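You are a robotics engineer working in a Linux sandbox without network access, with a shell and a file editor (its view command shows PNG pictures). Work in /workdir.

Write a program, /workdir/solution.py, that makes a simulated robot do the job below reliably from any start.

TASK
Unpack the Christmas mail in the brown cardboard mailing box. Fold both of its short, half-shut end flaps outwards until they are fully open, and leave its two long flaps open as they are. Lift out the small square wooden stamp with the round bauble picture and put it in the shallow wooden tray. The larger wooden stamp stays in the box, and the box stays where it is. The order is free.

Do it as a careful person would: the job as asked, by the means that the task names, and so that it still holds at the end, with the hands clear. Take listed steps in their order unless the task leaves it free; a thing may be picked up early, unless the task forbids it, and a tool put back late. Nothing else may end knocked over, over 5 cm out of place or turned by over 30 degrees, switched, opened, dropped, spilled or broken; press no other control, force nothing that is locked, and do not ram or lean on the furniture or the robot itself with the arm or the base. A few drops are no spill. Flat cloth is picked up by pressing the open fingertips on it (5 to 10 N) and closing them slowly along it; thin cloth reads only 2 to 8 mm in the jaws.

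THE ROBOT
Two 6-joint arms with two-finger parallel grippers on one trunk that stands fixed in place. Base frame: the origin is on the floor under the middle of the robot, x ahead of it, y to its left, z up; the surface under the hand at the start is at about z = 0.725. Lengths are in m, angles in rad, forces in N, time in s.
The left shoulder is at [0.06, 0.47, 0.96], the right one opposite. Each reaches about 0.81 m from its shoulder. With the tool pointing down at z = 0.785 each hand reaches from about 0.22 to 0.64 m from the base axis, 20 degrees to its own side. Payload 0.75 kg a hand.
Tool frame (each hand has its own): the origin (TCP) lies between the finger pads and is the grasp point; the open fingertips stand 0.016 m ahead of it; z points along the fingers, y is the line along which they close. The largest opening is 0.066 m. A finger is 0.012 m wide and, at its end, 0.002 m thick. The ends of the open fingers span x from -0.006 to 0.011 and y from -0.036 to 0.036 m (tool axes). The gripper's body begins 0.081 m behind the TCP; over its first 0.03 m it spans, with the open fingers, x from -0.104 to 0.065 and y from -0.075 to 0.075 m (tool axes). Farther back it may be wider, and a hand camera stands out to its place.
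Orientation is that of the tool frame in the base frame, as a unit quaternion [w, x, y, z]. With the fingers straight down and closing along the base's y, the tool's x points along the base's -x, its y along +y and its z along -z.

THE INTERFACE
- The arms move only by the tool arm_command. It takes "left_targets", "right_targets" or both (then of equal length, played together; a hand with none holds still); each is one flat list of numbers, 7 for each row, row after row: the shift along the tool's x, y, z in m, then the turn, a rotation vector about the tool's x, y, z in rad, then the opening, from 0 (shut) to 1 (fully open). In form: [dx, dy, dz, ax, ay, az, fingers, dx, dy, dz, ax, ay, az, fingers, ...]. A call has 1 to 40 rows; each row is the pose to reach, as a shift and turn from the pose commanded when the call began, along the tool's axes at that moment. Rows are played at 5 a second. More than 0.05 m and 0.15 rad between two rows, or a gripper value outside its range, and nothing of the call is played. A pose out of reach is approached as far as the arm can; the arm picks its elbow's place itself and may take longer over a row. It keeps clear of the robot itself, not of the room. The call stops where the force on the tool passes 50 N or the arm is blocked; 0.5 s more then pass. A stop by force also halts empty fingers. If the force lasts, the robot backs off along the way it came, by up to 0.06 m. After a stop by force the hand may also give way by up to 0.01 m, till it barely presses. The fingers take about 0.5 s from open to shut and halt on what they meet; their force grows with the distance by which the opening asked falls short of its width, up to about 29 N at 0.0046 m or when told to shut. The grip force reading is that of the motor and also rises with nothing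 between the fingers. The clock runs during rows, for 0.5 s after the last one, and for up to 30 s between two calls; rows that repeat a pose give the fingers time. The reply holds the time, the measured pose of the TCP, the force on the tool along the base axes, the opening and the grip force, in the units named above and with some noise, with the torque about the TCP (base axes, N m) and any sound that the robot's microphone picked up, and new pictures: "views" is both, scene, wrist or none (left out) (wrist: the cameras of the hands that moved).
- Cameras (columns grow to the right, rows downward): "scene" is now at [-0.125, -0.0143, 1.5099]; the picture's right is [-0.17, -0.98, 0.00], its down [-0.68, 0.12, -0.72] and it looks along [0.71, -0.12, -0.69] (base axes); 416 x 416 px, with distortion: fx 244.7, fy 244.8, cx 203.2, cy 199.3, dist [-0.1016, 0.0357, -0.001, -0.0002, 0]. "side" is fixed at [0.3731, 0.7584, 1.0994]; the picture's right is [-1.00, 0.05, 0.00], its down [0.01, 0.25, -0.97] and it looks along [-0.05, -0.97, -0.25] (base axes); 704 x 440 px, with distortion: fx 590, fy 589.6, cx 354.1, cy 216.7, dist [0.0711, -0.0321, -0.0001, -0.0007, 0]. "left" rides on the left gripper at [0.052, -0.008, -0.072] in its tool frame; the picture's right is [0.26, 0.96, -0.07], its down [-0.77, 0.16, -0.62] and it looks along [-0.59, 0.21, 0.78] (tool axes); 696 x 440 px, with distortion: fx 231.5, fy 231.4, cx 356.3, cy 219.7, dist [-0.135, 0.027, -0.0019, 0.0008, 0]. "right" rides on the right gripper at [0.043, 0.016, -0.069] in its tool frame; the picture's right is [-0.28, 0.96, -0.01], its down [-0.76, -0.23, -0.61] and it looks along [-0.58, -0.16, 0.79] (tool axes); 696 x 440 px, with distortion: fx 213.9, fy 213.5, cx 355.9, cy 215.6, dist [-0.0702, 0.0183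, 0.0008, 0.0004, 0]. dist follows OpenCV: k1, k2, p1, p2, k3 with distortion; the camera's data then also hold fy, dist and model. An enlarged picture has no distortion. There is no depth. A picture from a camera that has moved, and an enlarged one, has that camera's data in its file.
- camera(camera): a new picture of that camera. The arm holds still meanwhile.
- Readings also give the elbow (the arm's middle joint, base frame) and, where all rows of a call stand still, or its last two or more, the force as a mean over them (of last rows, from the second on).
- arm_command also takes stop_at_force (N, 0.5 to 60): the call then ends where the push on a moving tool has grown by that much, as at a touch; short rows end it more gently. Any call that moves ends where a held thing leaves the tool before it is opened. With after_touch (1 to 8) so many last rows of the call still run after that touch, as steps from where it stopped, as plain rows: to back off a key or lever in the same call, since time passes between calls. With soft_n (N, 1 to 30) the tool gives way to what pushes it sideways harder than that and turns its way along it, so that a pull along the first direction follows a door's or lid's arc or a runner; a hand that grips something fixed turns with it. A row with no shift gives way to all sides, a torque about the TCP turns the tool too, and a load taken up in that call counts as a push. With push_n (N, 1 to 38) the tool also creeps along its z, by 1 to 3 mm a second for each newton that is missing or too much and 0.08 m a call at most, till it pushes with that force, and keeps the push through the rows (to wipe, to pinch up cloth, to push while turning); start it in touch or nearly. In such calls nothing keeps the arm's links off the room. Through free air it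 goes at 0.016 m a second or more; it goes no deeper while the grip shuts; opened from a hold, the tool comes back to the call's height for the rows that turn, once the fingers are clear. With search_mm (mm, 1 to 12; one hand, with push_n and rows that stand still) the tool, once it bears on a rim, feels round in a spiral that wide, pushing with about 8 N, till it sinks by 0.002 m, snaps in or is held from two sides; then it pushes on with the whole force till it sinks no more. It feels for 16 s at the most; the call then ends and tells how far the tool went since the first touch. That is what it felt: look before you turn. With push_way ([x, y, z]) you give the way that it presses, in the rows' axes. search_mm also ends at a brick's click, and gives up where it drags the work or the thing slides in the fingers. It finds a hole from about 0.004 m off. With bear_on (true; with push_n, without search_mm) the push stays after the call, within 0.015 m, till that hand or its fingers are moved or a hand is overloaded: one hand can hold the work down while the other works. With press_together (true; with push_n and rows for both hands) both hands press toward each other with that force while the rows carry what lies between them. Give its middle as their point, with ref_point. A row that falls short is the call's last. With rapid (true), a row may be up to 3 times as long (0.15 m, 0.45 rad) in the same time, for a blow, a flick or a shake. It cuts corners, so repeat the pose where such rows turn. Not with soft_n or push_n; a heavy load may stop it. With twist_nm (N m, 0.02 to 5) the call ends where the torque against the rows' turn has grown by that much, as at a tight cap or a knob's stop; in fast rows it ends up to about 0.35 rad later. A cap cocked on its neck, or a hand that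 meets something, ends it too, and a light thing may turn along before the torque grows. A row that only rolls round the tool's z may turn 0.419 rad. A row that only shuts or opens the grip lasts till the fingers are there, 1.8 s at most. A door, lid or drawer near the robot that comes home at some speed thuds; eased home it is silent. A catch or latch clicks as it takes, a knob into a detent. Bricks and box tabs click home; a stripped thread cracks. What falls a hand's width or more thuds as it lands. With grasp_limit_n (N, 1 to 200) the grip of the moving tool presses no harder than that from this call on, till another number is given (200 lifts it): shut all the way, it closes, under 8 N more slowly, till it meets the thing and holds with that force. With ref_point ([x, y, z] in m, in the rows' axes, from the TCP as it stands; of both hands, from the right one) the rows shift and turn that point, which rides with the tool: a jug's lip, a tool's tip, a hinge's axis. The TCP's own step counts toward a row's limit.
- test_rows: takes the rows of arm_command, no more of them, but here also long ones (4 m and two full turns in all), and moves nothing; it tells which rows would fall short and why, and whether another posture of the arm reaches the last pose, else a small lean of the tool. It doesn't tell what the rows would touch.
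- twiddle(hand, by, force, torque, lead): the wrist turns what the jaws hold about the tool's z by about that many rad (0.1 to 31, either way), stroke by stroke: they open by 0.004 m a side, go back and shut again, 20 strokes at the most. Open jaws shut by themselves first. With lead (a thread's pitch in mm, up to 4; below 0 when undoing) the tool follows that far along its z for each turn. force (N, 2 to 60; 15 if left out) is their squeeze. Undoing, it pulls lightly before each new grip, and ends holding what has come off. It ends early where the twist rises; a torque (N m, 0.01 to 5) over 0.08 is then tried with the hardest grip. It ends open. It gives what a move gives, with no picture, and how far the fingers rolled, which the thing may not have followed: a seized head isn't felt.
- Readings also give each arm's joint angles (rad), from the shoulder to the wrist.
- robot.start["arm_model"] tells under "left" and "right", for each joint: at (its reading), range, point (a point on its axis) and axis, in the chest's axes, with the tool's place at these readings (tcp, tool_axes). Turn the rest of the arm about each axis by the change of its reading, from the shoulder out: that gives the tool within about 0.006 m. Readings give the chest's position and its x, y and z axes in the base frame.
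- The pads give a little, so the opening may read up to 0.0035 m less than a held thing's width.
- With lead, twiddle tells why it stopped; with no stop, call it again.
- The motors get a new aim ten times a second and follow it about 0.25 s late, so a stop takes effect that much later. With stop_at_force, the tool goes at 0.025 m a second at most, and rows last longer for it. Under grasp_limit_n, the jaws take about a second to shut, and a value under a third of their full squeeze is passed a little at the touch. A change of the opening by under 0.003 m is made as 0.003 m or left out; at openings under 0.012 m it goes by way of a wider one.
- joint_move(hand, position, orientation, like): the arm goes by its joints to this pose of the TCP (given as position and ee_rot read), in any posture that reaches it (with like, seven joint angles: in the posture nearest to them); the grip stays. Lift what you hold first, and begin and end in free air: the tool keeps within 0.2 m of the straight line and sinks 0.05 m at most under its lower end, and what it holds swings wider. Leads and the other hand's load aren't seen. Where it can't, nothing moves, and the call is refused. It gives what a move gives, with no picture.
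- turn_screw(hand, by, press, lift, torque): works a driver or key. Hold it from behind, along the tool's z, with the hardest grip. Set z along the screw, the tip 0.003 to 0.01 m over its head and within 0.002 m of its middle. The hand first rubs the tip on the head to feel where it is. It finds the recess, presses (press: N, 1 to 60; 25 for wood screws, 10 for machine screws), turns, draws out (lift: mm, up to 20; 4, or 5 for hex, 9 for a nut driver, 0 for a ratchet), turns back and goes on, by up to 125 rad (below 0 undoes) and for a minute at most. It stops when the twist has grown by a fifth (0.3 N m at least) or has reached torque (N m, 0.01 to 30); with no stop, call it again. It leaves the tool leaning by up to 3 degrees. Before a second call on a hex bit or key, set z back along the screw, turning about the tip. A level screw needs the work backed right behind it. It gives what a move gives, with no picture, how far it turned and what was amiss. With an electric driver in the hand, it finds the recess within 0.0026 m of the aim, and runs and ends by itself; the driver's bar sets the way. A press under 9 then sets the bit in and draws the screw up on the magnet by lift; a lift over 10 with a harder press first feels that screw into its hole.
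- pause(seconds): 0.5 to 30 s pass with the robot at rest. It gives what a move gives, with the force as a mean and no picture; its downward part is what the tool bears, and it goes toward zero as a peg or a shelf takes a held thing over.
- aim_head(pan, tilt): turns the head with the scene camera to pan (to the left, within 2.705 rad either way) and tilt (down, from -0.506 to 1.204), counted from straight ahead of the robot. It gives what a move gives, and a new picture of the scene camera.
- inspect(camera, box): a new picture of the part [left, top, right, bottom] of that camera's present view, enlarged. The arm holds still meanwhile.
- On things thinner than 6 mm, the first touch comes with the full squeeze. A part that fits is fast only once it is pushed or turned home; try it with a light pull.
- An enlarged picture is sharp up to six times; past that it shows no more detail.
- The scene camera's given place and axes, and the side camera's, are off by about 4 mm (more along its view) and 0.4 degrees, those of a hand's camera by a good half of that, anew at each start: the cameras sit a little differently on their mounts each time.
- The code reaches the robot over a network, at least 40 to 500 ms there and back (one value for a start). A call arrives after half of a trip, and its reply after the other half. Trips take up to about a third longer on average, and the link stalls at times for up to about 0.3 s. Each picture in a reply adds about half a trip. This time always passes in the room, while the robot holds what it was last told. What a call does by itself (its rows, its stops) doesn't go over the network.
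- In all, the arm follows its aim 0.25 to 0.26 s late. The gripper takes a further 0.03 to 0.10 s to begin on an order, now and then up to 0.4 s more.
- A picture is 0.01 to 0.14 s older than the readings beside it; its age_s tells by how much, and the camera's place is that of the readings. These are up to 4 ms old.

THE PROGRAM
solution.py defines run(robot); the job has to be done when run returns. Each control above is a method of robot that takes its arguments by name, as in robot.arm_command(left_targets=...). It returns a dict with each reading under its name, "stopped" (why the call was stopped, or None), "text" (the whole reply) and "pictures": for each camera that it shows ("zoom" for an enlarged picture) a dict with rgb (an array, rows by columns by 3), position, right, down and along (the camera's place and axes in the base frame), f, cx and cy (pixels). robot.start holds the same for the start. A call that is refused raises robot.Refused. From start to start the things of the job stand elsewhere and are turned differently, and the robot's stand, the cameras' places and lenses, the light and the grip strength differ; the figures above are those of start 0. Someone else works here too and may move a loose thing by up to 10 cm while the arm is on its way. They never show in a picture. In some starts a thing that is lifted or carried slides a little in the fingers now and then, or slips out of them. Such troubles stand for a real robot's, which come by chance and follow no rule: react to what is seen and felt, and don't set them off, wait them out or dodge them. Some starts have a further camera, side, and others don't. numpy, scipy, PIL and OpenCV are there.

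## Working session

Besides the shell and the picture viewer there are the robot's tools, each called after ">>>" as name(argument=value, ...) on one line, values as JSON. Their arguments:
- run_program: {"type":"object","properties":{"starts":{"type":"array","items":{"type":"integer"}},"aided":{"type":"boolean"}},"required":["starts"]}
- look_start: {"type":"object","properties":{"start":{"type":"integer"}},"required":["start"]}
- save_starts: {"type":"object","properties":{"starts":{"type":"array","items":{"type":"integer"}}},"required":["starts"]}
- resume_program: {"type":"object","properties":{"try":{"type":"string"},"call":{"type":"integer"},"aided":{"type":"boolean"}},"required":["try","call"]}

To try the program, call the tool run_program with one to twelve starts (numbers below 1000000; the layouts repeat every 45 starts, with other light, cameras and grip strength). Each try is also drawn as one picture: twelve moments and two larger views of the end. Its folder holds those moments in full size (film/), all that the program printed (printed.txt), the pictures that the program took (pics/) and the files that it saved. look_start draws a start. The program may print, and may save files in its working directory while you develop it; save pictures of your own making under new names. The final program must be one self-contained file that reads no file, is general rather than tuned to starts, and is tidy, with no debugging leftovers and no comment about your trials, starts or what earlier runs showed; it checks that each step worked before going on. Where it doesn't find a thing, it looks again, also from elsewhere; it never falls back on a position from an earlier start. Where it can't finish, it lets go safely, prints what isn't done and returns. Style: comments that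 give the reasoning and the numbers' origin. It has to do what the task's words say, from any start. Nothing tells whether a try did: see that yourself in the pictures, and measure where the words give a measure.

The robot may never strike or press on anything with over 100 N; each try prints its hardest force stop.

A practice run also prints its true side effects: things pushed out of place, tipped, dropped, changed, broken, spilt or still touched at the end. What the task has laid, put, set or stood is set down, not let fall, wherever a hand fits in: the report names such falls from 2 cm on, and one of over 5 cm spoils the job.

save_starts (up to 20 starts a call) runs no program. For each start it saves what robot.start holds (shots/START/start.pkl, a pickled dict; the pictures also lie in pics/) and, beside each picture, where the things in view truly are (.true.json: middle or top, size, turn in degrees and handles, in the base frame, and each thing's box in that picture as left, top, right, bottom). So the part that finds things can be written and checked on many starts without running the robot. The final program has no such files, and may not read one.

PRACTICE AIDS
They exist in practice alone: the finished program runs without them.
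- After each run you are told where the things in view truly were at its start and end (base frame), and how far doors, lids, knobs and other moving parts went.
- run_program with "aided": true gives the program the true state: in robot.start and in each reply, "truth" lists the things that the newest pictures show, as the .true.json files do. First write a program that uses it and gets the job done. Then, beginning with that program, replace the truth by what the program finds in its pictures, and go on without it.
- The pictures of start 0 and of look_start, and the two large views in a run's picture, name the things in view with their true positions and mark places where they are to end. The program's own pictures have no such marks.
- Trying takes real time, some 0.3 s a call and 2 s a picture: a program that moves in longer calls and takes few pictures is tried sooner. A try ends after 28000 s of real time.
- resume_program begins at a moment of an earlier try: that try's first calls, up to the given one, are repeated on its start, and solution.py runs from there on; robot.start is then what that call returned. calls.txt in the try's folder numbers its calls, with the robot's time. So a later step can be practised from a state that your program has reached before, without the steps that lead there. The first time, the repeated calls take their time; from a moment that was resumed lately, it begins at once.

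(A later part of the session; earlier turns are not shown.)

View /workdir/runs/026_start810017/film.png

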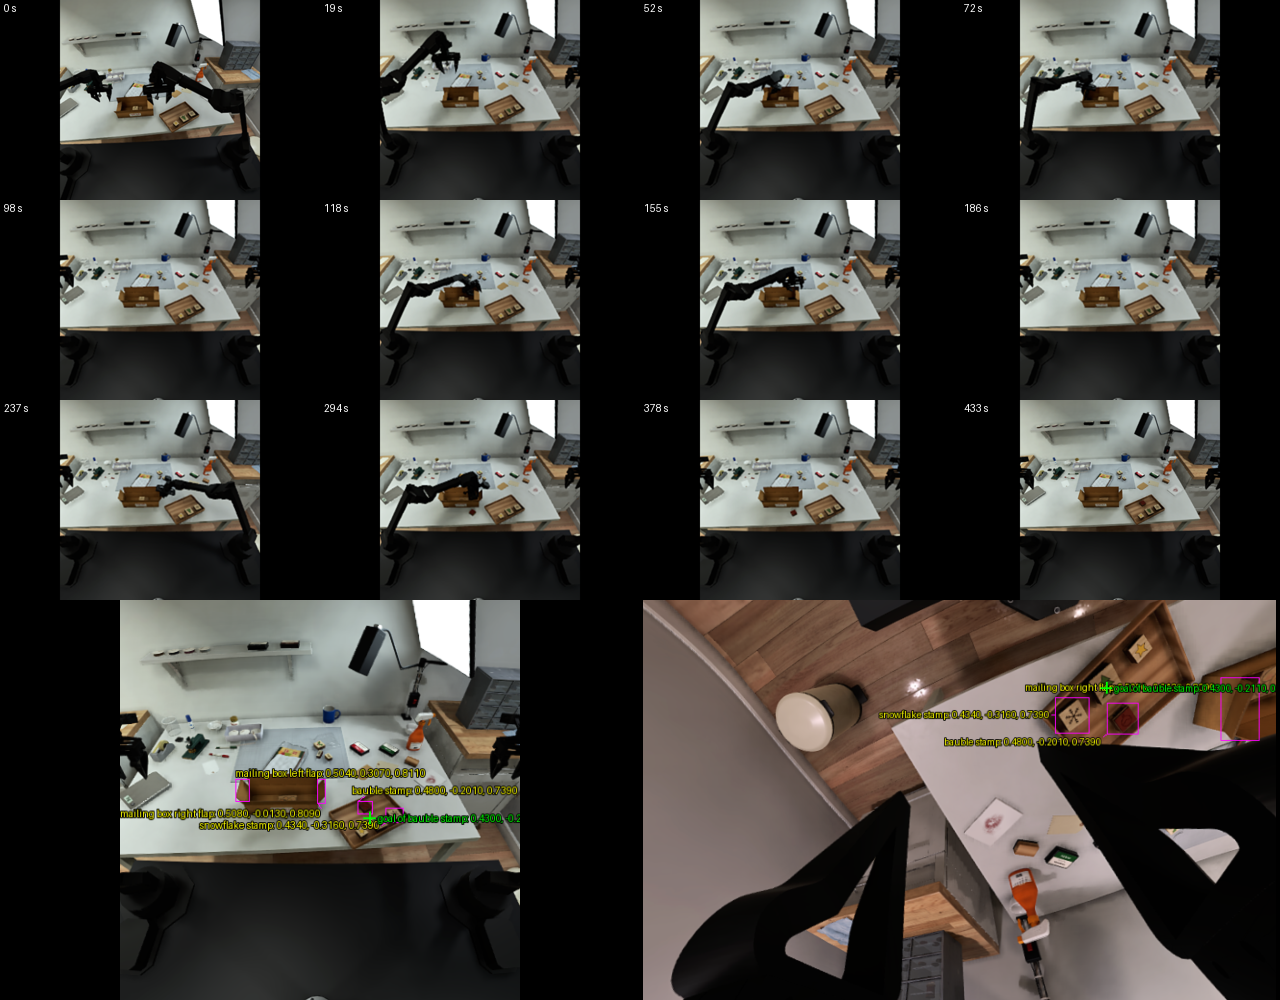

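```bash
cd /workdir/dev; wc -l p*.py; cat build.sh; cat p4_job.py
```

```text
  711 p1_vision.py
  178 p2_arm.py
  203 p3_plan.py
  426 p4_job.py
 1518 total
#!/bin/bash
cd /workdir/dev
cat p1_vision.py p2_arm.py p3_plan.py p4_job.py > clean.py
if [ "$1" = final ]; then cp clean.py ../solution.py; else cat clean.py $1 tail.py > ../solution.py; fi
python3 -c "exec(open('/workdir/solution.py').read())"


# ---------------------------------------------------------------------------------------------
# The job
# ---------------------------------------------------------------------------------------------

FLAP_OPEN = 114 * DEG  # about as far out as the wider of the two open long flaps
ROUNDS = 24  # three or four for the flaps, two carries and the last look; the rest are retries
VIEWPOINTS = (-0.04, 0), (0, 0), (-0.09, 0.02), (-0.04, -0.04)  # of a hand, from what it looks at
PANS = 0.0, 0.3, -0.3  # of the head; together they cover all that the arms can reach


class Job:
    def __init__(self, robot):
        self.robot = robot
        self.arms = Arm(robot, "left"), Arm(robot, "right")
        self.white = white_of(robot.start["pictures"]["scene"]["rgb"])
        self.calibration = {}
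        self.box = self.tray = self.stamp = self.side = self.grasp = self.planner = None
        self.head = self.box_view = self.tray_view = self.table_view = None
        self.doubts, self.misses, self.set_down = set(), 0, False
        self.undone = ["the left flap", "the right flap", "the stamp"]

    def nearest(self, thing):
        return sorted(self.arms, key=lambda arm: np.linalg.norm(arm.shoulder - thing.place))

    def other(self, arm):
        return self.arms[arm is self.arms[0]]

    @property
    def held(self):
        return any(arm.holds for arm in self.arms)

    @property
    def middle(self):
        """The part of the table where the two arms' reaches overlap."""
        return Thing(0.35, 0, self.box.z, 0)

    def doubt(self, worried, worry):
        """Break a step off, but not twice running: the head has by then looked, and knows best."""
        if worried and worry not in self.doubts:
            self.doubts.add(worry)
            raise Trouble(worry)
        self.doubts.discard(worry)

    def miss(self, text):
        """Break a step off since a look failed; the next one is taken from elsewhere."""
        self.misses += 1
        raise Trouble(text)

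    # Moving about

    def travel(self, arm, pose):
        """Straight up out of whatever the hand is in, then across above the box."""
        if self.planner and arm.pose[0][2] < self.planner.safe_z - 0.02:
            arm.move(*self.planner.way_up(arm, arm.pose))
        if not arm.holds:
            arm.release()
        arm.move(pose)

    def park(self, arm):
        """Ahead of its own shoulder, high and a little outwards, a hand hides nothing."""
        place = arm.shoulder * [1, 1.1, 1] + [0.26, 0, 0.14]
        if np.linalg.norm(arm.pose[0] - place) > 0.03:
            self.travel(arm, (place, DOWN))

    # Looking with the head

    def zoom(self, point, half):
        """An enlarged head picture that shows half metres to each side of a point."""
        reach = half / np.linalg.norm(point - self.head.eye) * self.head.focal[0]
        size = np.array(self.head.rgb.shape[1::-1])
        middle = np.clip(self.head.project(point), reach, size - reach)
        box = [int(v) for v in (*(middle - reach), *(middle + reach))]
        return View(self.robot.inspect(camera="scene", box=box)["pictures"]["zoom"], self.white)

    def close_up(self, thing):
        return self.zoom(thing.place + 0.03 * Z, 0.28)

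    def search_table(self, pan):
        """Find box and tray anywhere on the part of the table that the head is turned to."""
        # Till a hand has measured it, the table is taken as a forearm under the starting hands.
        z = self.box.z if self.box else np.mean(
            [self.robot.start[arm.side + "_position"][2] for arm in self.arms]) - 0.27
        flaps = {"left": self.box.left, "right": self.box.right} if self.box else {}
        reply = self.robot.aim_head(pan=float(pan), tilt=0.9)  # at the table, half a metre ahead
        self.head = View(reply["pictures"]["scene"], self.white)
        area = Thing(*turn(Z * pan) @ [0.5, 0, z], 0)
        view = self.zoom(area.place, 0.62)
        patches = brown_rectangles(view, area)
        box = find_box(view, patches, **flaps)
        tray = box and find_tray(view, patches, box)
        if tray and self.planner:  # they were moved, and keep the sizes already measured
            box, tray = (replace(old, x=new.x, y=new.y, yaw=new.yaw)
                         for old, new in ((self.box, box), (self.tray, tray)))
        return tray and self.confirm(box, tray)

    def confirm(self, box, tray):
        """Fit both in closer pictures, measure the flaps, and keep the result if it is good."""
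        box, tray = replace(box), replace(tray)
        box_view, tray_view = self.close_up(box), self.close_up(tray)
        if not self.planner:
            fit_shape(box, box_view, NEAR)
            fit_shape(tray, tray_view, NEAR)
        for reaches in (NEAR, WIDE):
            fit_place(box, box_view, reaches, tray)
            # Right fits score 0.83 or more; a box that is some centimetres off, up to 0.7.
            if (measure_flaps(box, box_view) > 0.75
                    and fit_place(tray, tray_view, reaches, box) > 0.7):
                self.box, self.tray, self.box_view, self.tray_view = box, tray, box_view, tray_view
                return True
        return False

    def survey(self):
        """With the hands out of the way, see where box and tray now are and how the flaps stand."""
        for arm in self.arms:
            self.park(arm)
        known = self.planner and self.confirm(self.box, self.tray)
        if not known and not any(self.search_table(pan) for pan in np.roll(PANS, self.misses)):
            self.miss("the box and the tray were not both found")
        if not self.planner:
            self.measure_height()
        self.planner = Planner(self.box, self.tray)

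    def check_unmoved(self, thing):
        """Someone may move it while the arm is on its way; the head sees enough past the arm."""
        other = self.tray if thing is self.box else self.box
        score = agreement(thing.blocks(), self.close_up(thing), other.blocks())
        self.doubt(score < 0.6, f"the {type(thing).__name__.lower()} may have been moved")

    def bare_between(self, start, goal):
        """Whether a strip as wide as the fingers holds nothing but the things of the job."""
        (x, y, _), (dx, dy, _) = (start + goal) / 2, goal - start
        middle = Thing(x, y, self.box.z, np.arctan2(dy, dx))
        strip = plane(middle, np.hypot(dx, dy) / 2 + 0.005, 0.035, 0.005).reshape(-1, 3)
        view, known = self.table_view, np.array([*self.planner.blocks, *self.stamp.body()])
        strange = (np.isinf(first_hits(known, view.eye, strip))
                   & (distances(strip, known) > 0.02)  # nearer, the table lies in their shade
                   & (sample(view.bare, view.project(strip)) < 0.5))
        return strange.sum() < 16  # a thing of 2 by 2 cm

    # Looking with the hands

    def view_from_above(self, arm, point, z):
        """The hand camera sees past the fingers when the TCP stands a little short of the point.
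        Where the hand has to lean, it leans about that point, which so stays in the picture."""
        x, y = point[:2] + VIEWPOINTS[self.misses % len(VIEWPOINTS)]
        self.travel(arm, arm.leaned(np.array([x, y, z]), DOWN, pivot=z - point[2]))
        return arm.view()

    def views_into_box(self, arm):
        along = 0.04 * self.box.axes[:, 1]
        return [self.view_from_above(arm, self.box.place + shift, self.box.top + 0.09)
                for shift in (along, -along)]

    def measure_height(self):
        """The head alone can't tell a near, small box from a far, large one; with a hand it can."""
        arm, eye = self.nearest(self.box)[0], self.box_view.eye
        view = self.view_from_above(arm, self.box.place, arm.pose[0][2])
        results = []
        turns = [(0, 0), *itertools.product((-0.07, 0.07), (-0.05, 0.05))]  # 4 and 3 degrees
        for z, (ax, az) in itertools.product(self.box.z + np.arange(-4, 5) * 0.03, turns):
            box, view.offset = self.box.at_height(z, eye), Offset(ax=ax, az=az)
            score = fit([box], [self.box_view, view], [(box, "x y z length width height", 0.1),
                        *view.offset.unknown()], WIDE, self.tray.at_height(z, eye).blocks())
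            results.append((score, box, view.offset))
        score, box, view.offset = best_of(results)
        if score < 0.72:  # right heights score about 0.8 or more, wrong ones under 0.7
            self.miss("the hand and the head don't agree on the box")
        self.box, arm.offset = box, view.offset
        views = [view] + self.views_into_box(arm)
        free = [(box, "x y z length width height", 0.02), (box, "yaw front back", 0.05),
                *arm.offset.unknown()]
        free += [entry for view in views for entry in view.own_offset.unknown(0.15)]
        fit([box], [self.box_view] + views, free, NEAR, self.tray.at_height(box.z, eye).blocks())
        self.tray = self.tray.at_height(box.z, eye)
        self.calibration[arm] = arm.offset

    def calibrate(self, arm):
        """Find how the second hand lies, from how it sees the tray and the box."""
        between = (self.tray.place + self.box.place) / 2 - 0.08 * X
        views = [self.view_from_above(arm, point, self.planner.safe_z + 0.04)
                 for point in (self.tray.place - 0.04 * X, between)]
        results = []
        for z, ax, ay in itertools.product((-0.01, 0.01), (-0.04, 0.04), (-0.04, 0.04)):
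            tray, offset = replace(self.tray), Offset(z=z, ax=ax, ay=ay)
            free = offset.unknown(2)
            for view in views:
                view.offset, view.own_offset = offset, Offset()
                free += view.own_offset.unknown(0.15)
            fit([self.box, tray], views, free, WIDE)
            # These views also tell the tray's height, which the head sees poorly.
            free += [(tray, "x y length width height", 0.005), (tray, "z", 0.002)]
            score = fit([self.box, tray], [self.tray_view] + views, free, NEAR)
            results.append((score, tray, offset))
        score, tray, offset = best_of(results)
        if score < 0.58:  # right fits score 0.65 or more, most wrong ones up to 0.5
            self.miss(f"the {arm.side} hand doesn't see box and tray where they were")
        self.tray, arm.offset, self.calibration[arm] = tray, offset, offset

    def look(self, arm):
        """Correct the hand's offset for this posture. From so near, a flap's edge may pass for
        its hinge, so the fit is also begun a centimetre to each side."""
        view, mean = arm.view(), self.calibration[arm]
        results = [(0.6, mean)]  # a fit that scores less is a wrong one
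        searches = (0.3, NEAR), (0.5, WIDE)
        for aside, (share, reaches) in itertools.product((0, -0.01, 0.01), searches):
            view.offset = replace(mean)
            score = fit([self.box, self.tray], [view], view.offset.unknown(share), reaches,
                        head_start=[0, aside, 0, 0, 0, 0])
            results.append((score - 0.03 * bool(aside), view.offset))
        arm.offset = best_of(results)[1]

    def approach(self, plan):
        if plan.arm not in self.calibration:
            self.calibrate(plan.arm)
        self.travel(plan.arm, plan.way_in[0])
        self.check_unmoved(self.box)
        self.look(plan.arm)
        if any(plan.arm.spare_reach(pose) < -0.005 for pose in plan.work):
            raise Trouble(f"the {plan.arm.side} hand lies otherwise than was planned for")

    # The flaps

    def open_flap(self, name):
        plan = self.planner.flap(self.arms, name)
        if not plan:
            raise Trouble(f"no hand gets at the {name} flap")
        arm = plan.arm
        self.approach(plan)
        arm.move(*plan.way_in[1:])
        arm.settle(plan.way_in[-1], 0.003)
        try:
            for number in range(len(plan.work)):  # a call for each, so that no error adds up
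                for _ in range(4):
                    with contextlib.suppress(Slip):  # the loose card has only lost touch
                        self.flap_step(plan, number)
                        break
        finally:
            arm.release()
        arm.move(*plan.way_out)

    @staticmethod
    def flap_step(plan, number):
        arm, pose = plan.arm, plan.work[number]
        if number not in plan.closed:
            arm.release()
        if number in plan.closed[:1] and arm.width > FLAP_GAP + 0.003:
            arm.settle(pose, 0.003)
            # The last steps are the least that the gripper makes, so the box isn't jerked.
            gaps = FLAP_GAP + 0.0032 * np.array([14, 10, 7, 5, 4, 3, 2, 1])
            arm.grip(*gaps[gaps < arm.width], FLAP_GAP)
        else:
            arm.move(pose, step=0.01)

    # The stamp

    @property
    def sides(self):
        """What the stamp's side may seem to be: it fits the fingers, which then measure it."""
        return (0.8 * self.side, 1.2 * self.side) if self.side else (0.032, 0.064)

    def place_stamp(self, stamp, views, spread):
        """Fit its height too, from two views or from its size. Returns the agreement."""
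        stamp.side = self.side or stamp.side
        return fit_stamp(stamp, views, self.planner.blocks,
                         {"z": 0.005, "side": 0.0005 if self.side else spread})

    def stamp_in_box(self):
        """Look from above with a hand; it may lie on the larger stamp or beside it."""
        arm, box = self.nearest(self.box)[0], self.box
        views = self.views_into_box(arm)
        for view in views:
            view.offset = replace(self.calibration[arm])
            fit([box], [view], view.offset.unknown(0.15), NEAR, self.tray.blocks())
        floor, results = plane(box, box.width / 2, box.length / 2, 0.001) + CARD * Z, []
        for layers, view, find in itertools.product((2, 1), views, (find_bauble, find_rubber)):
            stamp = find(view, floor + layers * Stamp.THICK * Z, box.blocks(), self.sides)
            if stamp:
                results.append((self.place_stamp(stamp, views, 0.005), stamp))
        return results and best_of(results)[1]

    def stamp_outside(self):
        """Look with the head on the table and in the tray: where it last was, then all round."""
        for step in itertools.product((0, -0.18, 0.18), (0, -0.18, 0.18), [0]):
            point = (self.stamp or self.box).place + step
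            point[2] = self.box.z + Stamp.THICK + Tray.BOARD * self.tray.covers(point)
            view, grid = self.zoom(point, 0.14), plane(Thing(*point, 0), 0.12, 0.12, 0.001)
            for find in (find_bauble, find_rubber) if self.grasp else (find_bauble,):
                stamp = find(view, grid, self.planner.blocks, self.sides)
                if stamp and not self.box.covers(stamp.place):
                    return stamp
        return None

    def locate_stamp(self):
        looks = [self.stamp_in_box, self.stamp_outside]
        if self.stamp and not self.box.covers(self.stamp.place):
            looks.reverse()
        stamp = looks[0]() or looks[1]()
        if not stamp:
            self.miss("the bauble stamp was not found")
        self.stamp = stamp

    def sight_stamp(self, view):
        """Place the stamp as this hand sees it, from close above."""
        old = self.stamp
        find = find_rubber if old.rubber_up else find_bauble
        new = find(view, plane(old, 0.05, 0.05, 0.001), self.planner.blocks, self.sides)
        if not new or np.linalg.norm(new.place - old.place) > 0.02:
            raise Trouble("the stamp is no longer where it was")
        self.stamp = replace(new, side=old.side)
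        self.place_stamp(self.stamp, [view], 0.001)

    def pick(self, plan):
        arm, hold = plan.arm, plan.hold
        self.approach(plan)
        arm.move(*plan.way_in[1:])
        self.sight_stamp(arm.view())
        yaw = hold.yaw + wrap(self.stamp.yaw - hold.yaw, np.pi / 2)
        p, R = replace(hold, yaw=yaw).pose(self.stamp.place)
        arm.settle((p + (GRIP_DEPTH + 0.01) * Z, R))
        arm.move((p, R), step=0.008)
        if arm.pose[0][2] > p[2] + 0.003:
            arm.move((p, R), step=0.008)
        self.set_down = False
        arm.grip(0)
        if not 0.8 < arm.width / self.stamp.side < 1.15 + abs(hold.skew):
            arm.release()
            raise Trouble("the fingers did not close on the stamp's sides")
        self.side = self.side or arm.width + 0.001  # the pads give by about that much
        self.grasp = plan

    def deliver(self, plan, check=True):
        arm, (p, R) = plan.arm, plan.work[0]
        arm.offset = self.calibration[arm]  # the mean over postures
        low = self.bare_between(arm.pose[0], p)
        arm.move(*self.planner.way_with(self.stamp, arm, (p, R), low))
        if check and self.tray.covers(p):
            self.check_unmoved(self.tray)
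        arm.move((p + 0.016 * Z, R))
        arm.touch_down()
        too_high = arm.pose[0][2] > p[2] + 0.018  # by the thickness of another stamp
        self.doubt(too_high and check, "something may lie where the stamp was to go")
        arm.grip(arm.width + 0.016)
        self.stamp.x, self.stamp.y, _ = p
        self.set_down = True
        arm.move(*self.planner.way_up(arm, arm.pose))

    def plan_delivery(self, grasp):
        """Into the tray if this hand reaches it, else onto the table for the other hand."""
        spots = [(cost + 0.1 * np.linalg.norm(p - self.tray.place), p)
                 for cost, p in tray_spots(self.tray_view, self.tray, self.stamp.side)]
        plan = self.planner.put_down(grasp, self.stamp, spots)
        if not plan:
            spots = table_spots(self.table_view, self.middle, self.stamp.side)
            spots = [(cost + 0.03 * abs(p[1]), p) for cost, p in spots]
            plan = self.planner.put_down(grasp, self.stamp, spots, self.other(grasp.arm))
        return plan

    def carry_stamp(self):
        grasps = [self.grasp] if self.held else (
            self.planner.grasp(arm, self.stamp, cramped)
            for cramped in (False, True) for arm in self.nearest(self.tray))
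        for grasp in filter(None, grasps):
            delivery = self.plan_delivery(grasp)
            if delivery:
                break
        else:
            raise Trouble("no hand can take the stamp toward the tray")
        self.park(self.other(grasp.arm))
        try:
            if not self.held:
                self.pick(grasp)
            self.deliver(delivery)
        except Slip:
            self.stamp.x, self.stamp.y, _ = grasp.arm.pose[0]
            raise

    # The whole

    def advance(self):
        """Look at how things stand, and do the next thing that is still to do."""
        self.survey()
        flaps = [name for name in ("left", "right") if getattr(self.box, name) < FLAP_OPEN]
        self.undone = [f"the {name} flap" for name in flaps] + ["the stamp"]
        if flaps and not self.held:
            self.open_flap(flaps[0])
            return
        self.table_view = self.close_up(self.middle)
        if not self.held:
            self.locate_stamp()
        if self.set_down and self.tray.covers(self.stamp.place, -0.02):
            self.undone.remove("the stamp")
        else:
            self.carry_stamp()

    def clear_hands(self):
        """A stamp that is still held goes back to where it was taken from."""
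        if self.held:
            self.deliver(self.grasp, check=False)
        for arm in self.arms:
            self.park(arm)

    def attempt(self, step):
        """Whether the step went through. Be it a trouble, a refusal or a fit that ran wild, the
        answer is the same: look again, and in the end get the hands clear."""
        try:
            step()
        except Exception as trouble:
            print("Broke off:", trouble)
            return False
        return True


def run(robot):
    job = Job(robot)
    for _ in range(ROUNDS):
        job.attempt(job.advance)
        if not job.undone or job.misses > 2 * len(VIEWPOINTS):
            break
    if not any(job.attempt(job.clear_hands) for _ in range(3)):
        job.undone.append("clearing the hands")
    if job.undone:
        print("Not done:", ", ".join(job.undone))
    else:
        print("Done: both end flaps are open and the bauble stamp lies in the tray.")
```

```bash
cd /workdir/dev; cat p1_vision.py
```

```text
"""Unpack the mailing box: fold out its end flaps and put the bauble stamp in the tray.

The box, the tray and the stamp are modelled as a few blocks whose edges are fitted to the
pictures. The head camera finds them; a hand camera adds the scale and tells how that hand
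truly lies against its readings. As a rule neither arm reaches both the box and the tray, so
the left hand sets the stamp down on bare table between them and the right hand takes it on.
"""
import contextlib
import itertools
from dataclasses import dataclass, replace

import cv2
import numpy as np
from scipy.optimize import minimize
from scipy.spatial.transform import Rotation

X, Y, Z = np.eye(3)
DEG = np.pi / 180
DOWN = np.diag([-1.0, 1.0, -1.0])  # fingers down, closing along the base's y
OPENING = 0.066
TIP = 0.016  # the fingertips stand this far ahead of the TCP


class Trouble(Exception):
    """A step did not work; the text says which."""


class Slip(Trouble):
    """The robot stopped since it no longer feels what was between the fingers."""


def turn(vector):
    return cv2.Rodrigues(np.asarray(vector, float))[0]


def turn_of(matrix):
    return Rotation.from_matrix(matrix).as_rotvec()


def unit(vectors):
    return vectors / (np.linalg.norm(vectors, axis=-1, keepdims=True) + 1e-12)


def best_of(results):
    """Of tuples that begin with a score."""
    return max(results, key=lambda result: result[0])


def wrap(angle, period=2 * np.pi):
    return (angle + period / 2) % period - period / 2


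# ---------------------------------------------------------------------------------------------
# Models. A block is a 4 x 3 array: its middle, then its three half axes.
# ---------------------------------------------------------------------------------------------

CARD = 0.003  # single-wall corrugated card


def block(middle, size):
    return np.vstack([middle, np.diag(size) / 2])


def moved(blocks, p, R):
    blocks = np.array(blocks) @ R.T
    blocks[:, 0] += p
    return blocks


@dataclass
class Thing:
    x: float
    y: float
    z: float
    yaw: float

    @property
    def place(self):
        return np.array([self.x, self.y, self.z])

    @property
    def axes(self):
        return turn(Z * self.yaw)

    def local(self, points):
        return (points - self.place) @ self.axes

    def placed(self, blocks):
        return moved(blocks, self.place, self.axes)


@dataclass
class Container(Thing):
    """Stands on the table at height z, with its length along its own y."""
    length: float
    width: float
    height: float

    def walls(self, wall, floor, end_height):
        parts = [block(Z * floor / 2, [self.width, self.length, floor])]
        for side in (-1, 1):
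            parts.append(block([side * (self.width - wall) / 2, 0, self.height / 2],
                               [wall, self.length, self.height]))
            parts.append(block([0, side * (self.length - wall) / 2, end_height / 2],
                               [self.width, wall, end_height]))
        return parts

    def covers(self, points, margin=0.0):
        half = np.array([self.width, self.length]) / 2 + margin
        return (np.abs(self.local(points)[..., :2]) < half).all(-1)

    def at_height(self, z, eye):
        """The copy standing at height z that looks just the same from the eye."""
        k = (z - eye[2]) / (self.z - eye[2])
        x, y, _ = eye + k * (self.place - eye)
        return replace(self, x=x, y=y, z=z, length=k * self.length, width=k * self.width,
                       height=k * self.height)


@dataclass
class Box(Container):
    """Flap angles count from shut. These are first guesses; the pictures correct them."""
    left: float = 30 * DEG
    right: float = 30 * DEG
    front: float = 115 * DEG
    back: float = 100 * DEG

    END_FLAP, LONG_FLAP = 0.44, 0.47  # their lengths over the box's width, as this kind is cut
    OUTWARD = {"left": Y, "right": -Y, "front": -X, "back": X}

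    @property
    def top(self):
        return self.z + self.height + self.LONG_FLAP * self.width

    def flap(self, name):
        """Hinge middle, length and half of the hinge line of a flap, in the box's frame."""
        out = self.OUTWARD[name]
        if name in ("left", "right"):  # these fold in under the long flaps, between the walls
            return (out * (self.length - CARD) / 2 + Z * (self.height - CARD),
                    self.END_FLAP * self.width, X * (self.width / 2 - 2 * CARD))
        return (out * (self.width - CARD) / 2 + Z * self.height,
                self.LONG_FLAP * self.width, Y * (self.length - CARD) / 2)

    def blocks(self, without=None):
        parts = self.walls(CARD, CARD, self.height - CARD)
        for name, out in self.OUTWARD.items():
            if name != without:
                hinge, length, across = self.flap(name)
                cos, sin = np.cos(getattr(self, name)), np.sin(getattr(self, name))
                half = (Z * sin - out * cos) * length / 2
                parts.append([hinge + half, half, across, (out * sin + Z * cos) * CARD / 2])
        return self.placed(parts)


@dataclass
class Tray(Container):
    BOARD = 0.006  # thickness of its walls and its floor
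    RIM = 0.004  # the rim is rounded, so its outline is that of a thinner wall

    def blocks(self):
        return self.placed(self.walls(self.RIM, self.BOARD, self.height))


@dataclass
class Stamp(Thing):
    """Its place is the middle of its top face, the only face with clear edges all round."""
    side: float
    rubber_up: bool = False  # as it may land after a fall

    THICK = 0.023  # wood and rubber; good to 3 mm, and setting down feels for the rest
    RUBBER = 0.92  # the rubber's side over the wood's
    RING = 0.306  # radius of the bauble in the picture over the stamp's side
    RING_SHIFT = 0.08  # it sits off the middle by this share, to leave room for its cap

    def blocks(self):
        side = self.side * (self.RUBBER if self.rubber_up else 1)
        return self.placed([block([0, 0, 0], [side, side, 0.0002])])

    def body(self):
        return self.placed([block(-Z * self.THICK / 2, [self.side, self.side, self.THICK])])


@dataclass
class Offset:
    """How a hand lies against its readings: a shift, and a turn about the TCP, in base axes."""
    x: float = 0.0
    y: float = 0.0
    z: float = 0.0
    ax: float = 0.0
    ay: float = 0.0
    az: float = 0.0

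    def unknown(self, share=1.0):
        """Its numbers for a fit. The robot's description gives some millimetres and 2 to 6
        degrees; from one posture to another they change by a share of that."""
        return [(self, "x y z", share * 0.007), (self, "ax ay az", share * 0.06)]

    def true(self, p, R):
        return p + [self.x, self.y, self.z], turn([self.ax, self.ay, self.az]) @ R

    def read(self, p, R):
        return p - [self.x, self.y, self.z], turn([self.ax, self.ay, self.az]).T @ R


def corners(blocks):
    signs = np.array(list(itertools.product((-1, 1), repeat=3)))
    return blocks[:, :1] + signs @ blocks[:, 1:]


# The corners of the last 3 cm of the open fingers, as hand cameras show them on average.
SEEN_FINGERS = np.array([[(x, side * y, 0.021 - back) for back in (0, 0.03)
                          for x in (-0.003 - 0.2 * back, 0.006 + 0.2 * back)
                          for y in (0.0353, 0.0368 + 0.45 * back)] for side in (-1, 1)])


def finger_blocks(gap):
    """The two wedge-shaped fingers as stairs, in the tool's frame."""
    parts = []
    for side, back in itertools.product((-1, 1), np.arange(1, 9) * 0.011):
        grown = min(back, 0.06)  # they widen over their first 6 cm, to 54 by 28 mm
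        wide, thick = 0.012 + 0.7 * grown, 0.002 + 0.43 * grown
        parts.append(block([0.002, side * (gap + thick) / 2, TIP - back + 0.0055],
                           [wide, thick, 0.011]))
    return np.array(parts)


def hand_points(gap):
    """Points every 6 mm along the edges of the hand's parts, in the tool's frame.

    The spans are those of the robot's description; the shape between them is the hand's
    outline as seen from the side.
    """
    bracket = moved([block([0, 0, 0], [0.046, 0.044, 0.024])], [-0.084, 0, -0.112],
                    turn(25 * DEG * Y))
    parts = [*finger_blocks(gap), *bracket,
             block([0, 0, -0.084], [0.04, 0.152, 0.024]),  # the fingers' rail
             block([0.043, 0, -0.082], [0.044, 0.056, 0.022]),  # the camera, on either hand
             block([-0.01, 0, -0.16], [0.1, 0.08, 0.1])]  # motor and wrist
    points = []
    for part in corners(np.array(parts)):
        for a, bit in itertools.product(range(8), (1, 2, 4)):
            if not a & bit:
                count = int(np.linalg.norm(part[a] - part[a | bit]) / 0.006) + 1
                points.append(np.linspace(part[a], part[a | bit], count + 1))
    points = np.vstack(points)
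    return points[np.unique(np.round(points / 0.005), axis=0, return_index=True)[1]]


def distances(points, blocks):
    """From each point to the nearest block; 0 inside one."""
    half = np.linalg.norm(blocks[:, 1:], axis=2)
    local = (points - blocks[:, :1]) @ unit(blocks[:, 1:]).transpose(0, 2, 1)
    return np.linalg.norm(np.maximum(np.abs(local) - half[:, None], 0), axis=2).min(0)


def first_hits(blocks, eye, points):
    """Where the ray to each point first meets a block: 1 at the point, inf if nowhere."""
    inverse = np.linalg.inv(blocks[:, 1:])
    origin, ray = (eye - blocks[:, :1]) @ inverse, (points - eye) @ inverse + 1e-12
    a, b = (-1 - origin) / ray, (1 - origin) / ray
    enter, leave = np.minimum(a, b).max(2), np.maximum(a, b).min(2)
    return np.where((enter < leave) & (enter > 0), enter, np.inf).min(0)


# ---------------------------------------------------------------------------------------------
# Pictures, and fitting the models to them
# ---------------------------------------------------------------------------------------------

def sample(image, pixels):
    grid = pixels.astype(np.float32).reshape(len(pixels), -1, 2)
    values = cv2.remap(image, grid, None, cv2.INTER_LINEAR)
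    return values.reshape(pixels.shape[:-1] + image.shape[2:])


def plane(thing, half_x, half_y, step):
    """A level grid of points round a thing's place; rows run along its x."""
    xs, ys = np.arange(-half_x, half_x, step), np.arange(-half_y, half_y, step)
    return thing.place + xs[:, None, None] * thing.axes[:, 0] + ys[:, None] * thing.axes[:, 1]


def white_of(rgb):
    """The table is the largest bright thing in a view from above, so it is the white card."""
    darkest = rgb.min(2)
    return np.maximum(np.median(rgb[darkest >= np.percentile(darkest, 75)], axis=0), 0.01)


class View:
    """A picture with its camera and that camera's white. A hand's also has the read tool pose."""

    def __init__(self, picture, white, tool=None, offset=None):
        self.eye = np.array(picture["position"], float)
        axes = np.array([picture["right"], picture["down"], picture["along"]]).T
        self.axes = Rotation.from_matrix(axes).as_matrix()
        self.focal = np.array([picture["f"], picture.get("fy", picture["f"])])
        self.centre = np.array([picture["cx"], picture["cy"]])
        self.distortion = np.array(picture.get("dist", np.zeros(5)), float)
        self.tool, self.offset, self.own_offset = tool, offset, Offset()

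        rgb = cv2.GaussianBlur(np.float32(picture["rgb"] / white), (0, 0), 0.8)
        rgb /= white_of(rgb).mean()  # the exposure changes from picture to picture
        self.rgb = rgb
        self.tone = np.sqrt(180 * rgb + 8)  # the root evens out contrast in light and shade
        red, green, blue = cv2.split(cv2.GaussianBlur(rgb, (0, 0), 0.8))
        self.warmth = (red - blue) / (red + blue + 0.04)  # table 0, card and wood over 0.25
        self.brown = ((self.warmth > 0.2) & (red > 0.9 * green)).astype(np.float32)
        self.red = (red > 2.7 * green + 0.02).astype(np.float32)  # card up to 2.3, rubber from 3.4
        self.bare = ((np.abs(self.warmth) < 0.12) & (green > 0.45)).astype(np.float32)
        # The robot is dark and colourless; edges on it or beside it are not the model's.
        robot = ((green < 0.3) & (self.warmth < 0.1)).astype(np.uint8)
        robot = cv2.morphologyEx(robot, cv2.MORPH_OPEN, np.ones((7, 7), np.uint8))
        self.clear = 1 - cv2.dilate(robot, np.ones((9, 9), np.uint8))

    def true_tool(self):
        return self.own_offset.true(*self.offset.true(*self.tool))

    def fingers(self):
        """What the open fingers hide, with 2 mm to spare on each."""
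        return moved(finger_blocks(OPENING - 0.004), *self.true_tool()) if self.tool else ()

    def pose(self):
        if self.tool is None:
            return self.eye, self.axes
        p, R = self.true_tool()
        change = R @ self.tool[1].T
        return p + change @ (self.eye - self.tool[0]), change @ self.axes

    def project(self, points):
        eye, axes = self.pose()
        d = (points - eye) @ axes
        depth = np.maximum(d[..., 2], 1e-3)
        x, y = d[..., 0] / depth, d[..., 1] / depth
        k1, k2, p1, p2, k3 = self.distortion
        r2 = np.minimum(x * x + y * y, 6.0)  # the polynomial means nothing outside the picture
        gain = 1 + r2 * (k1 + r2 * (k2 + r2 * k3))
        bent = [x * gain + 2 * p1 * x * y + p2 * (r2 + 2 * x * x),
                y * gain + 2 * p2 * x * y + p1 * (r2 + 2 * y * y)]
        return np.stack(bent, -1) * self.focal + self.centre


class Edges:
    """Points along the visible outlines of blocks, each matched to an edge in a picture."""

    def __init__(self, blocks, view, reach, others=(), gap=0.007):
        self.view = view
        eye, axes = view.pose()
        self.index, self.local, along = self.outlines(blocks, eye, gap)
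        points = self.points(blocks)
        out = unit(np.cross(points - eye, along))
        out *= np.sign(np.sum(out * (points - blocks[self.index, 0]), 1))[:, None]

        # An edge shows where the ray that just misses it goes on for 5 mm or more.
        solids = np.array([*blocks, *others, *view.fingers()])
        far = np.linalg.norm(points - eye, axis=1)
        beyond = (first_hits(solids, eye, points + 0.0003 * out) - 1) * far
        pixels = view.project(points)
        normal = unit(view.project(points + 0.001 * along) - pixels)[:, ::-1] * [1, -1]
        outward = view.project(points + 0.001 * out) - pixels
        # Misses count in pixels, or close up in tenths of gap: the model is no truer than that.
        per_mm = np.sum(normal * outward, 1)
        normal *= np.copysign(np.clip(100 * gap * np.abs(per_mm), 1, 3), per_mm)[:, None]
        keep = ((beyond > 0.005) & ((points - eye) @ axes[:, 2] > 0.45 * far)
                & (sample(view.clear, pixels) > 0))
        shift, strength = self.search(pixels, normal, np.isinf(beyond), reach)
        self.index, self.local, self.normal = self.index[keep], self.local[keep], normal[keep]
        self.found, self.strength = (pixels + shift[:, None] * normal)[keep], strength[keep]
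< truncated lines 366-412 >
...eturn np.sum(off * self.normal, 1) / np.sum(self.normal ** 2, 1)


def support(blocks, view, others=(), gap=0.007):
    """For each point of the visible outline, how well it lies on an edge, from 0 to 1."""
    edges = Edges(blocks, view, 3, others, gap)
    return edges.strength * np.exp(-(edges.misses(blocks) / 1.5) ** 2)


def agreement(blocks, view, others=(), gap=0.007):
    """The share of the visible outline that lies on an edge; under 30 points count for less."""
    points = support(blocks, view, others, gap)
    return float(points.sum() / max(len(points), 30))


def fit(things, views, free, reaches, others=(), gap=0.007, head_start=0.0):
    """Adjust things, in place, till their outlines lie on the pictures' edges.

    free lists (object, names of its numbers, how far each is likely to be off); reaches gives
    the search width in pixels for each round, the first of which begins head_start away from
    the present numbers. Returns the agreement in the worst view.
    """
    unknowns = [(owner, name) for owner, names, _ in free for name in names.split()]
    stiffness = np.array([spread ** -2.0 for _, names, spread in free for _ in names.split()])

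    def blocks_for(numbers):
        for (owner, name), number in zip(unknowns, numbers):
            setattr(owner, name, float(number))
        return np.concatenate([thing.blocks() for thing in things])

    def misses_for(numbers):
        blocks = blocks_for(numbers)
        return np.concatenate([edges.misses(blocks) for edges in matches])

    first = np.array([getattr(owner, name) for owner, name in unknowns])
    values = first + head_start
    for reach in reaches:
        matches = [Edges(blocks_for(values), view, reach, others, gap) for view in views]
        strength = np.concatenate([edges.strength for edges in matches])
        misses = misses_for(values)
        slopes = np.array([misses_for(values + 1e-5 * nudge) - misses
                           for nudge in np.eye(len(values))]) / 1e-5
        step = np.zeros(len(values))
        for share in (0.6, 0.3, 0.2, 0.2, 0.2):  # ever less patient with wrong matches
            left = (misses + step @ slopes) / max(0.8, share * reach)
            weights = strength / (1 + left ** 2) ** 2 / max(1, reach / 4) ** 2
            step = -np.linalg.solve((slopes * weights) @ slopes.T + np.diag(stiffness),
                                    slopes @ (weights * misses) + stiffness * (values - first))
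        values = values + step
    return min(agreement(blocks_for(values), view, others, gap) for view in views)


FINE = (5, 4, 3, 2, 2)
NEAR = (12, 9, 7) + FINE
WIDE = (24, 24, 16) + NEAR  # 24 pixels are 6 degrees in a hand camera


def brown_rectangles(view, area):
    """Up to three brown, oblong patches of the box's and tray's size on the plane of area."""
    step = 0.005
    grid = plane(area, 0.4, 0.7, step)
    brown = sample(view.brown, view.project(grid))
    best, shapes = np.full(brown.shape, -1.0), np.zeros(brown.shape + (2,))
    window = plane(Thing(0, 0, 0, 0), 0.3, 0.3, step)
    for length, yaw in itertools.product(0.24 * 1.1 ** np.arange(8), np.arange(-90, 90, 10) * DEG):
        shape = Container(0, 0, 0, yaw, length, 0.68 * length, 0)
        inside = shape.covers(window)
        rim = shape.covers(window, 0.02) & ~inside
        score = cv2.filter2D(brown, -1, inside / inside.sum() - rim / rim.sum(),
                             borderType=cv2.BORDER_CONSTANT)
        shapes[score > best] = length, yaw
        best = np.maximum(best, score)
    found = []
    while len(found) < 3 and best.max() > 0.4:
        at = np.unravel_index(best.argmax(), best.shape)
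        length, yaw = shapes[at]
        found.append(Container(*grid[at], yaw, length, 0.68 * length, 0))
        best[found[-1].covers(grid, 0.05)] = -1
    return found


def fit_shape(thing, view, reaches):
    """Fit place and size at a given table height, which one camera alone cannot tell."""
    return fit([thing], [view], [(thing, "x y length", 0.03), (thing, "yaw", 0.2),
                                 (thing, "width", 0.1 * thing.width),
                                 (thing, "height", 0.1 * thing.height)], reaches)


def fit_place(thing, view, reaches, other):
    free = [(thing, "x y", 0.02), (thing, "yaw", 0.1)]
    return fit([thing], [view], free, reaches, other.blocks())


def best_cover(gain, outlines, count, step):
    """The numbers, within four steps of 0, for which some convex outlines hold the most gain."""
    def loss(numbers):
        mask = np.zeros(gain.shape, np.uint8)
        for pixels in outlines(numbers):
            cv2.fillConvexPoly(mask, cv2.convexHull(np.int32(16 * pixels)), 1, shift=4)
        return -gain[mask > 0].sum()

    simplex = step * np.vstack([np.zeros(count), np.eye(count)])
    return minimize(loss, simplex[0], method="Nelder-Mead", bounds=[(-4 * step, 4 * step)] * count,
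                    options={"initial_simplex": simplex, "maxfev": 150}).x


def mount_error(views):
    """How far a hand camera sits from its given place, in tool axes, told by its open fingers.

    They alone stay dark in all of its pictures: under 0.15, where even card reaches 0.35.
    """
    view, (p, R) = views[0], views[0].tool
    gain = np.clip((0.25 - np.max([each.rgb[..., 0] for each in views], axis=0)) / 0.1, -1, 1)

    def outlines(shift):
        return view.project(p + (SEEN_FINGERS - shift) @ R.T)

    near_tips = np.zeros(gain.shape, np.uint8)
    for pixels in outlines(0):  # 55 pixels are some 2 cm there
        cv2.circle(near_tips, np.int32(pixels[:4].mean(0)).tolist(), 55, 1, -1)
    return best_cover(gain * near_tips, outlines, 3, 0.003)


def cover_brown(thing, view):
    """Shift, turn and scale a guess till its silhouette holds most brown and least else."""
    def changed(by):
        k = 1 + 3 * by[3]  # the factors 3 and 6 make all four move the rim about alike
        return replace(thing, x=thing.x + by[0], y=thing.y + by[1], yaw=thing.yaw + 6 * by[2],
                       length=k * thing.length, width=k * thing.width, height=k * thing.height)

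    def outlines(by):
        return view.project(corners(changed(by).blocks()))

    return changed(best_cover(2 * view.brown - 1, outlines, 4, 0.02))


def best_shape(guesses, view):
    guesses = [cover_brown(guess, view) for guess in guesses]
    scores = [fit_shape(guess, view, (7,) + FINE) for guess in guesses]
    return guesses[int(np.argmax(scores))] if scores and max(scores) > 0.7 else None


def find_box(view, patches, **flaps):
    """Seen from the head, the box with its flaps covers more table than it stands on."""
    guesses = []
    for patch, twist in itertools.product(patches, (-12 * DEG, 12 * DEG)):
        length = 0.87 * patch.length
        x, y, _ = patch.at_height(patch.z + 0.2 * length, view.eye).place
        guesses.append(Box(x, y, patch.z, patch.yaw + twist, length, 0.38 * length, 0.23 * length,
                           **flaps))
    return best_shape(guesses, view)


def find_tray(view, patches, box):
    """A shallow tray, some 25 mm high, covers about as much table as it stands on."""
    guesses = []
    for patch, ratio in itertools.product(patches, (0.6, 0.72)):
        if np.isinf(first_hits(box.blocks(), view.eye, patch.place[None])):  # not the box's own
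            x, y, _ = patch.at_height(patch.z + 0.014, view.eye).place
            size = patch.length, ratio * patch.length, 0.025
            guesses.append(Tray(x, y, patch.z, patch.yaw, *size))
    return best_shape(guesses, view)


def measure_flaps(box, view):
    """Try every angle of each end flap, since a fit only finds what is near, then refine."""
    angles = np.arange(0, 181, 3) * DEG
    for name in ("left", "right"):
        # A sum, since a share would favour angles that hide the flap; 0.3 is what chance gives.
        scores = [np.sum(support(replace(box, **{name: angle}).blocks(), view) - 0.3)
                  for angle in angles]
        setattr(box, name, angles[np.argmax(scores)])
    return fit([box], [view], [(box, "x y", 0.003), (box, "yaw", 0.02),
                               (box, "left right", 3 * DEG)], FINE)


def rings(view, grid, radii):
    """The three best thin dark circles on a grid of 1 mm: (contrast, middle, radius)."""
    pixels = view.project(grid)
    light = np.log(cv2.GaussianBlur(sample(view.rgb[..., 0].copy(), pixels), (0, 0), 0.7) + 0.05)

    def shifted(image, by):
        return cv2.warpAffine(image, np.array([[1, 0, -by[1]], [0, 1, -by[0]]]),
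                              image.shape[::-1], borderMode=cv2.BORDER_REPLICATE)

    spokes = [np.array([np.cos(a), np.sin(a)]) for a in np.arange(16) * np.pi / 8]
    dips = [np.minimum(shifted(light, 2.5 * s), shifted(light, -2.5 * s)) - light for s in spokes]
    best, size = np.zeros_like(light), np.zeros_like(light)
    for radius in radii:
        around = np.sort([shifted(d, 1000 * radius * s) for d, s in zip(dips, spokes)], axis=0)
        score = around[3:6].mean(0)  # the bauble's cap and its wavy line spoil up to three spokes
        size[score > best] = radius
        best = np.maximum(best, score)
    best *= cv2.blur(sample(view.warmth - 2 * view.red, pixels), (15, 15)) > 0.1  # on wood alone
    found = []
    for _ in range(3):
        at = np.unravel_index(best.argmax(), best.shape)
        found.append((float(best[at]), grid[at], float(size[at])))
        best[np.linalg.norm(grid - grid[at], axis=2) < 0.01] = 0
    return found


def bauble_likeness(view, stamp):
    """Correlation of the top face with a drawn bauble: ring, wavy line, cap and loop."""
    drawing = np.zeros((200, 200), np.float32)  # 200 pixels to the side, the cap downwards
    middle, radius = 100 - round(200 * Stamp.RING_SHIFT), round(200 * Stamp.RING)
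    across = np.arange(-radius, radius)
    wave = np.c_[100 + across, middle + 2 + 10 * np.cos(across / 11)]
    cv2.circle(drawing, (100, middle), radius, 1, 3)
    cv2.polylines(drawing, [np.int32(wave)], False, 1, 3)
    cv2.rectangle(drawing, (88, middle + radius), (112, middle + radius + 20), 1, -1)
    cv2.circle(drawing, (100, middle + radius + 31), 11, 1, 3)
    drawing = cv2.resize(drawing, (50, 50), interpolation=cv2.INTER_AREA)[3:-3, 3:-3]
    grid = plane(stamp, 0.4301 * stamp.side, 0.4301 * stamp.side, stamp.side / 50)
    seen = -sample(view.tone, view.project(grid))[..., 0]
    drawing, seen = (cv2.GaussianBlur(image, (0, 0), 1.2) - cv2.GaussianBlur(image, (0, 0), 4)
                     for image in (drawing, seen))
    return unit(drawing.ravel()) @ unit(seen.ravel())


def square_round(view, middle, radius):
    """The stamp's top face round a ring. The step in tone along its border tells its size and
    turn; which of the four sides the cap is on, the picture tells better."""
    normals = np.array([X, Y, -X, -Y])[:, None]
    border = normals / 2 + np.linspace(-0.42, 0.42, 12)[:, None] * np.cross(Z, normals)

    def square(yaw, side):
        return Stamp(*(middle + Stamp.RING_SHIFT * side * turn(Z * yaw) @ X), yaw, side)

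    def contrast(stamp):
        points = stamp.side * border + np.multiply.outer([-0.0015, 0.0015], normals)
        inner, outer = sample(view.tone, view.project(stamp.place + points @ stamp.axes.T))
        return np.sqrt(np.linalg.norm((inner - outer).mean(1), axis=1)).sum()

    sides = np.array([0.96, 1.0, 1.04]) * radius / Stamp.RING
    squares = [square(yaw, side) for yaw in np.arange(0, 360, 4) * DEG for side in sides]
    best = max(squares, key=contrast)
    return max((square(best.yaw + quarter * np.pi / 2, best.side) for quarter in range(4)),
               key=lambda stamp: bauble_likeness(view, stamp))


def fit_stamp(stamp, views, others, spread):
    """Pale wood isn't browner than its shadow, so the table is put in as just another block."""
    table = block(stamp.place - 0.2 * Z, [2, 2, 0.01])
    free = [(stamp, *entry) for entry in {"x y": 0.003, "yaw": 0.1, **spread}.items()]
    return fit([stamp], views, free, (3, 3, 2, 2), [*others, table], gap=0.003)


def find_bauble(view, grid, others, sides):
    """The wooden square with the bauble on it, as it would lie on the grid's plane, or None."""
    for contrast, middle, radius in rings(view, grid, np.arange(*sides, 0.0015) * Stamp.RING):
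        if contrast > 0.01:
            stamp = square_round(view, middle, radius)
            fit_stamp(stamp, [view], others, {"side": 0.002})
            if bauble_likeness(view, stamp) > 0.45:  # it gives 0.7 or more, other drawings 0.3
                return stamp
    return None


def find_rubber(view, grid, others, sides):
    """The same for the red square that the stamp shows when it lies upside down."""
    red = np.uint8(cv2.blur(sample(view.red, view.project(grid)), (5, 5)) > 0.5)
    for outline in cv2.findContours(red, cv2.RETR_EXTERNAL, cv2.CHAIN_APPROX_SIMPLE)[0]:
        points = grid[outline[:, 0, 1], outline[:, 0, 0]]
        middle, size, yaw = cv2.minAreaRect(np.float32(points[:, :2]))
        filled = 1e-6 * cv2.contourArea(outline) > 0.75 * np.prod(size)
        size = np.array(size) / Stamp.RUBBER
        # Seen at a slant, the rubber's own edge makes the patch up to a fifth longer.
        if filled and sides[0] < size.min() < sides[1] and size.max() < 1.3 * size.min():
            stamp = Stamp(*middle, points[0, 2], yaw * DEG, size.min(), rubber_up=True)
            fit_stamp(stamp, [view], others, {"side": 0.002})
            return stamp
    return None


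def free_spots(grid, free, least, ample):
    """(Cost, point) every 14 mm of a 2 mm grid, where all is free for the least way round."""
    room = 0.002 * cv2.distanceTransform(np.pad(np.uint8(free), 1), cv2.DIST_L2, 5)[1:-1, 1:-1]
    grid, room = grid[::7, ::7], room[::7, ::7]
    return [(0.5 * max(ample - r, 0), p) for p, r in zip(grid[room > least], room[room > least])]


def tray_spots(view, tray, side):
    floor = replace(tray, z=tray.z + tray.BOARD)
    grid = plane(floor, tray.width / 2 - tray.BOARD, tray.length / 2 - tray.BOARD, 0.002)
    tone = cv2.GaussianBlur(sample(view.tone, view.project(grid)), (0, 0), 0.7)
    # The grain runs lengthwise, so along its length the bare floor hardly changes.
    change = np.linalg.norm(np.gradient(tone, axis=1), axis=2)
    taken = cv2.morphologyEx(np.uint8(change > 0.4), cv2.MORPH_OPEN, np.ones((2, 2), np.uint8))
    taken = cv2.morphologyEx(taken, cv2.MORPH_CLOSE, np.ones((1, 20), np.uint8))
    return free_spots(grid, taken == 0, 0.71 * side, 0.06)  # 0.71: half the stamp's diagonal


def table_spots(view, area, side):
    """Bare table is pale and smooth; its edge shows as a step, whatever the floor's colour."""
    grid = plane(area, 0.2, 0.25, 0.002)
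    pixels = view.project(grid)
    tone = cv2.GaussianBlur(sample(view.tone, pixels).mean(2), (0, 0), 1)
    free = (sample(view.bare, pixels) > 0.5) & (np.hypot(*np.gradient(tone)) < 0.15)
    return free_spots(grid, free, 0.71 * side, 0.05)
```

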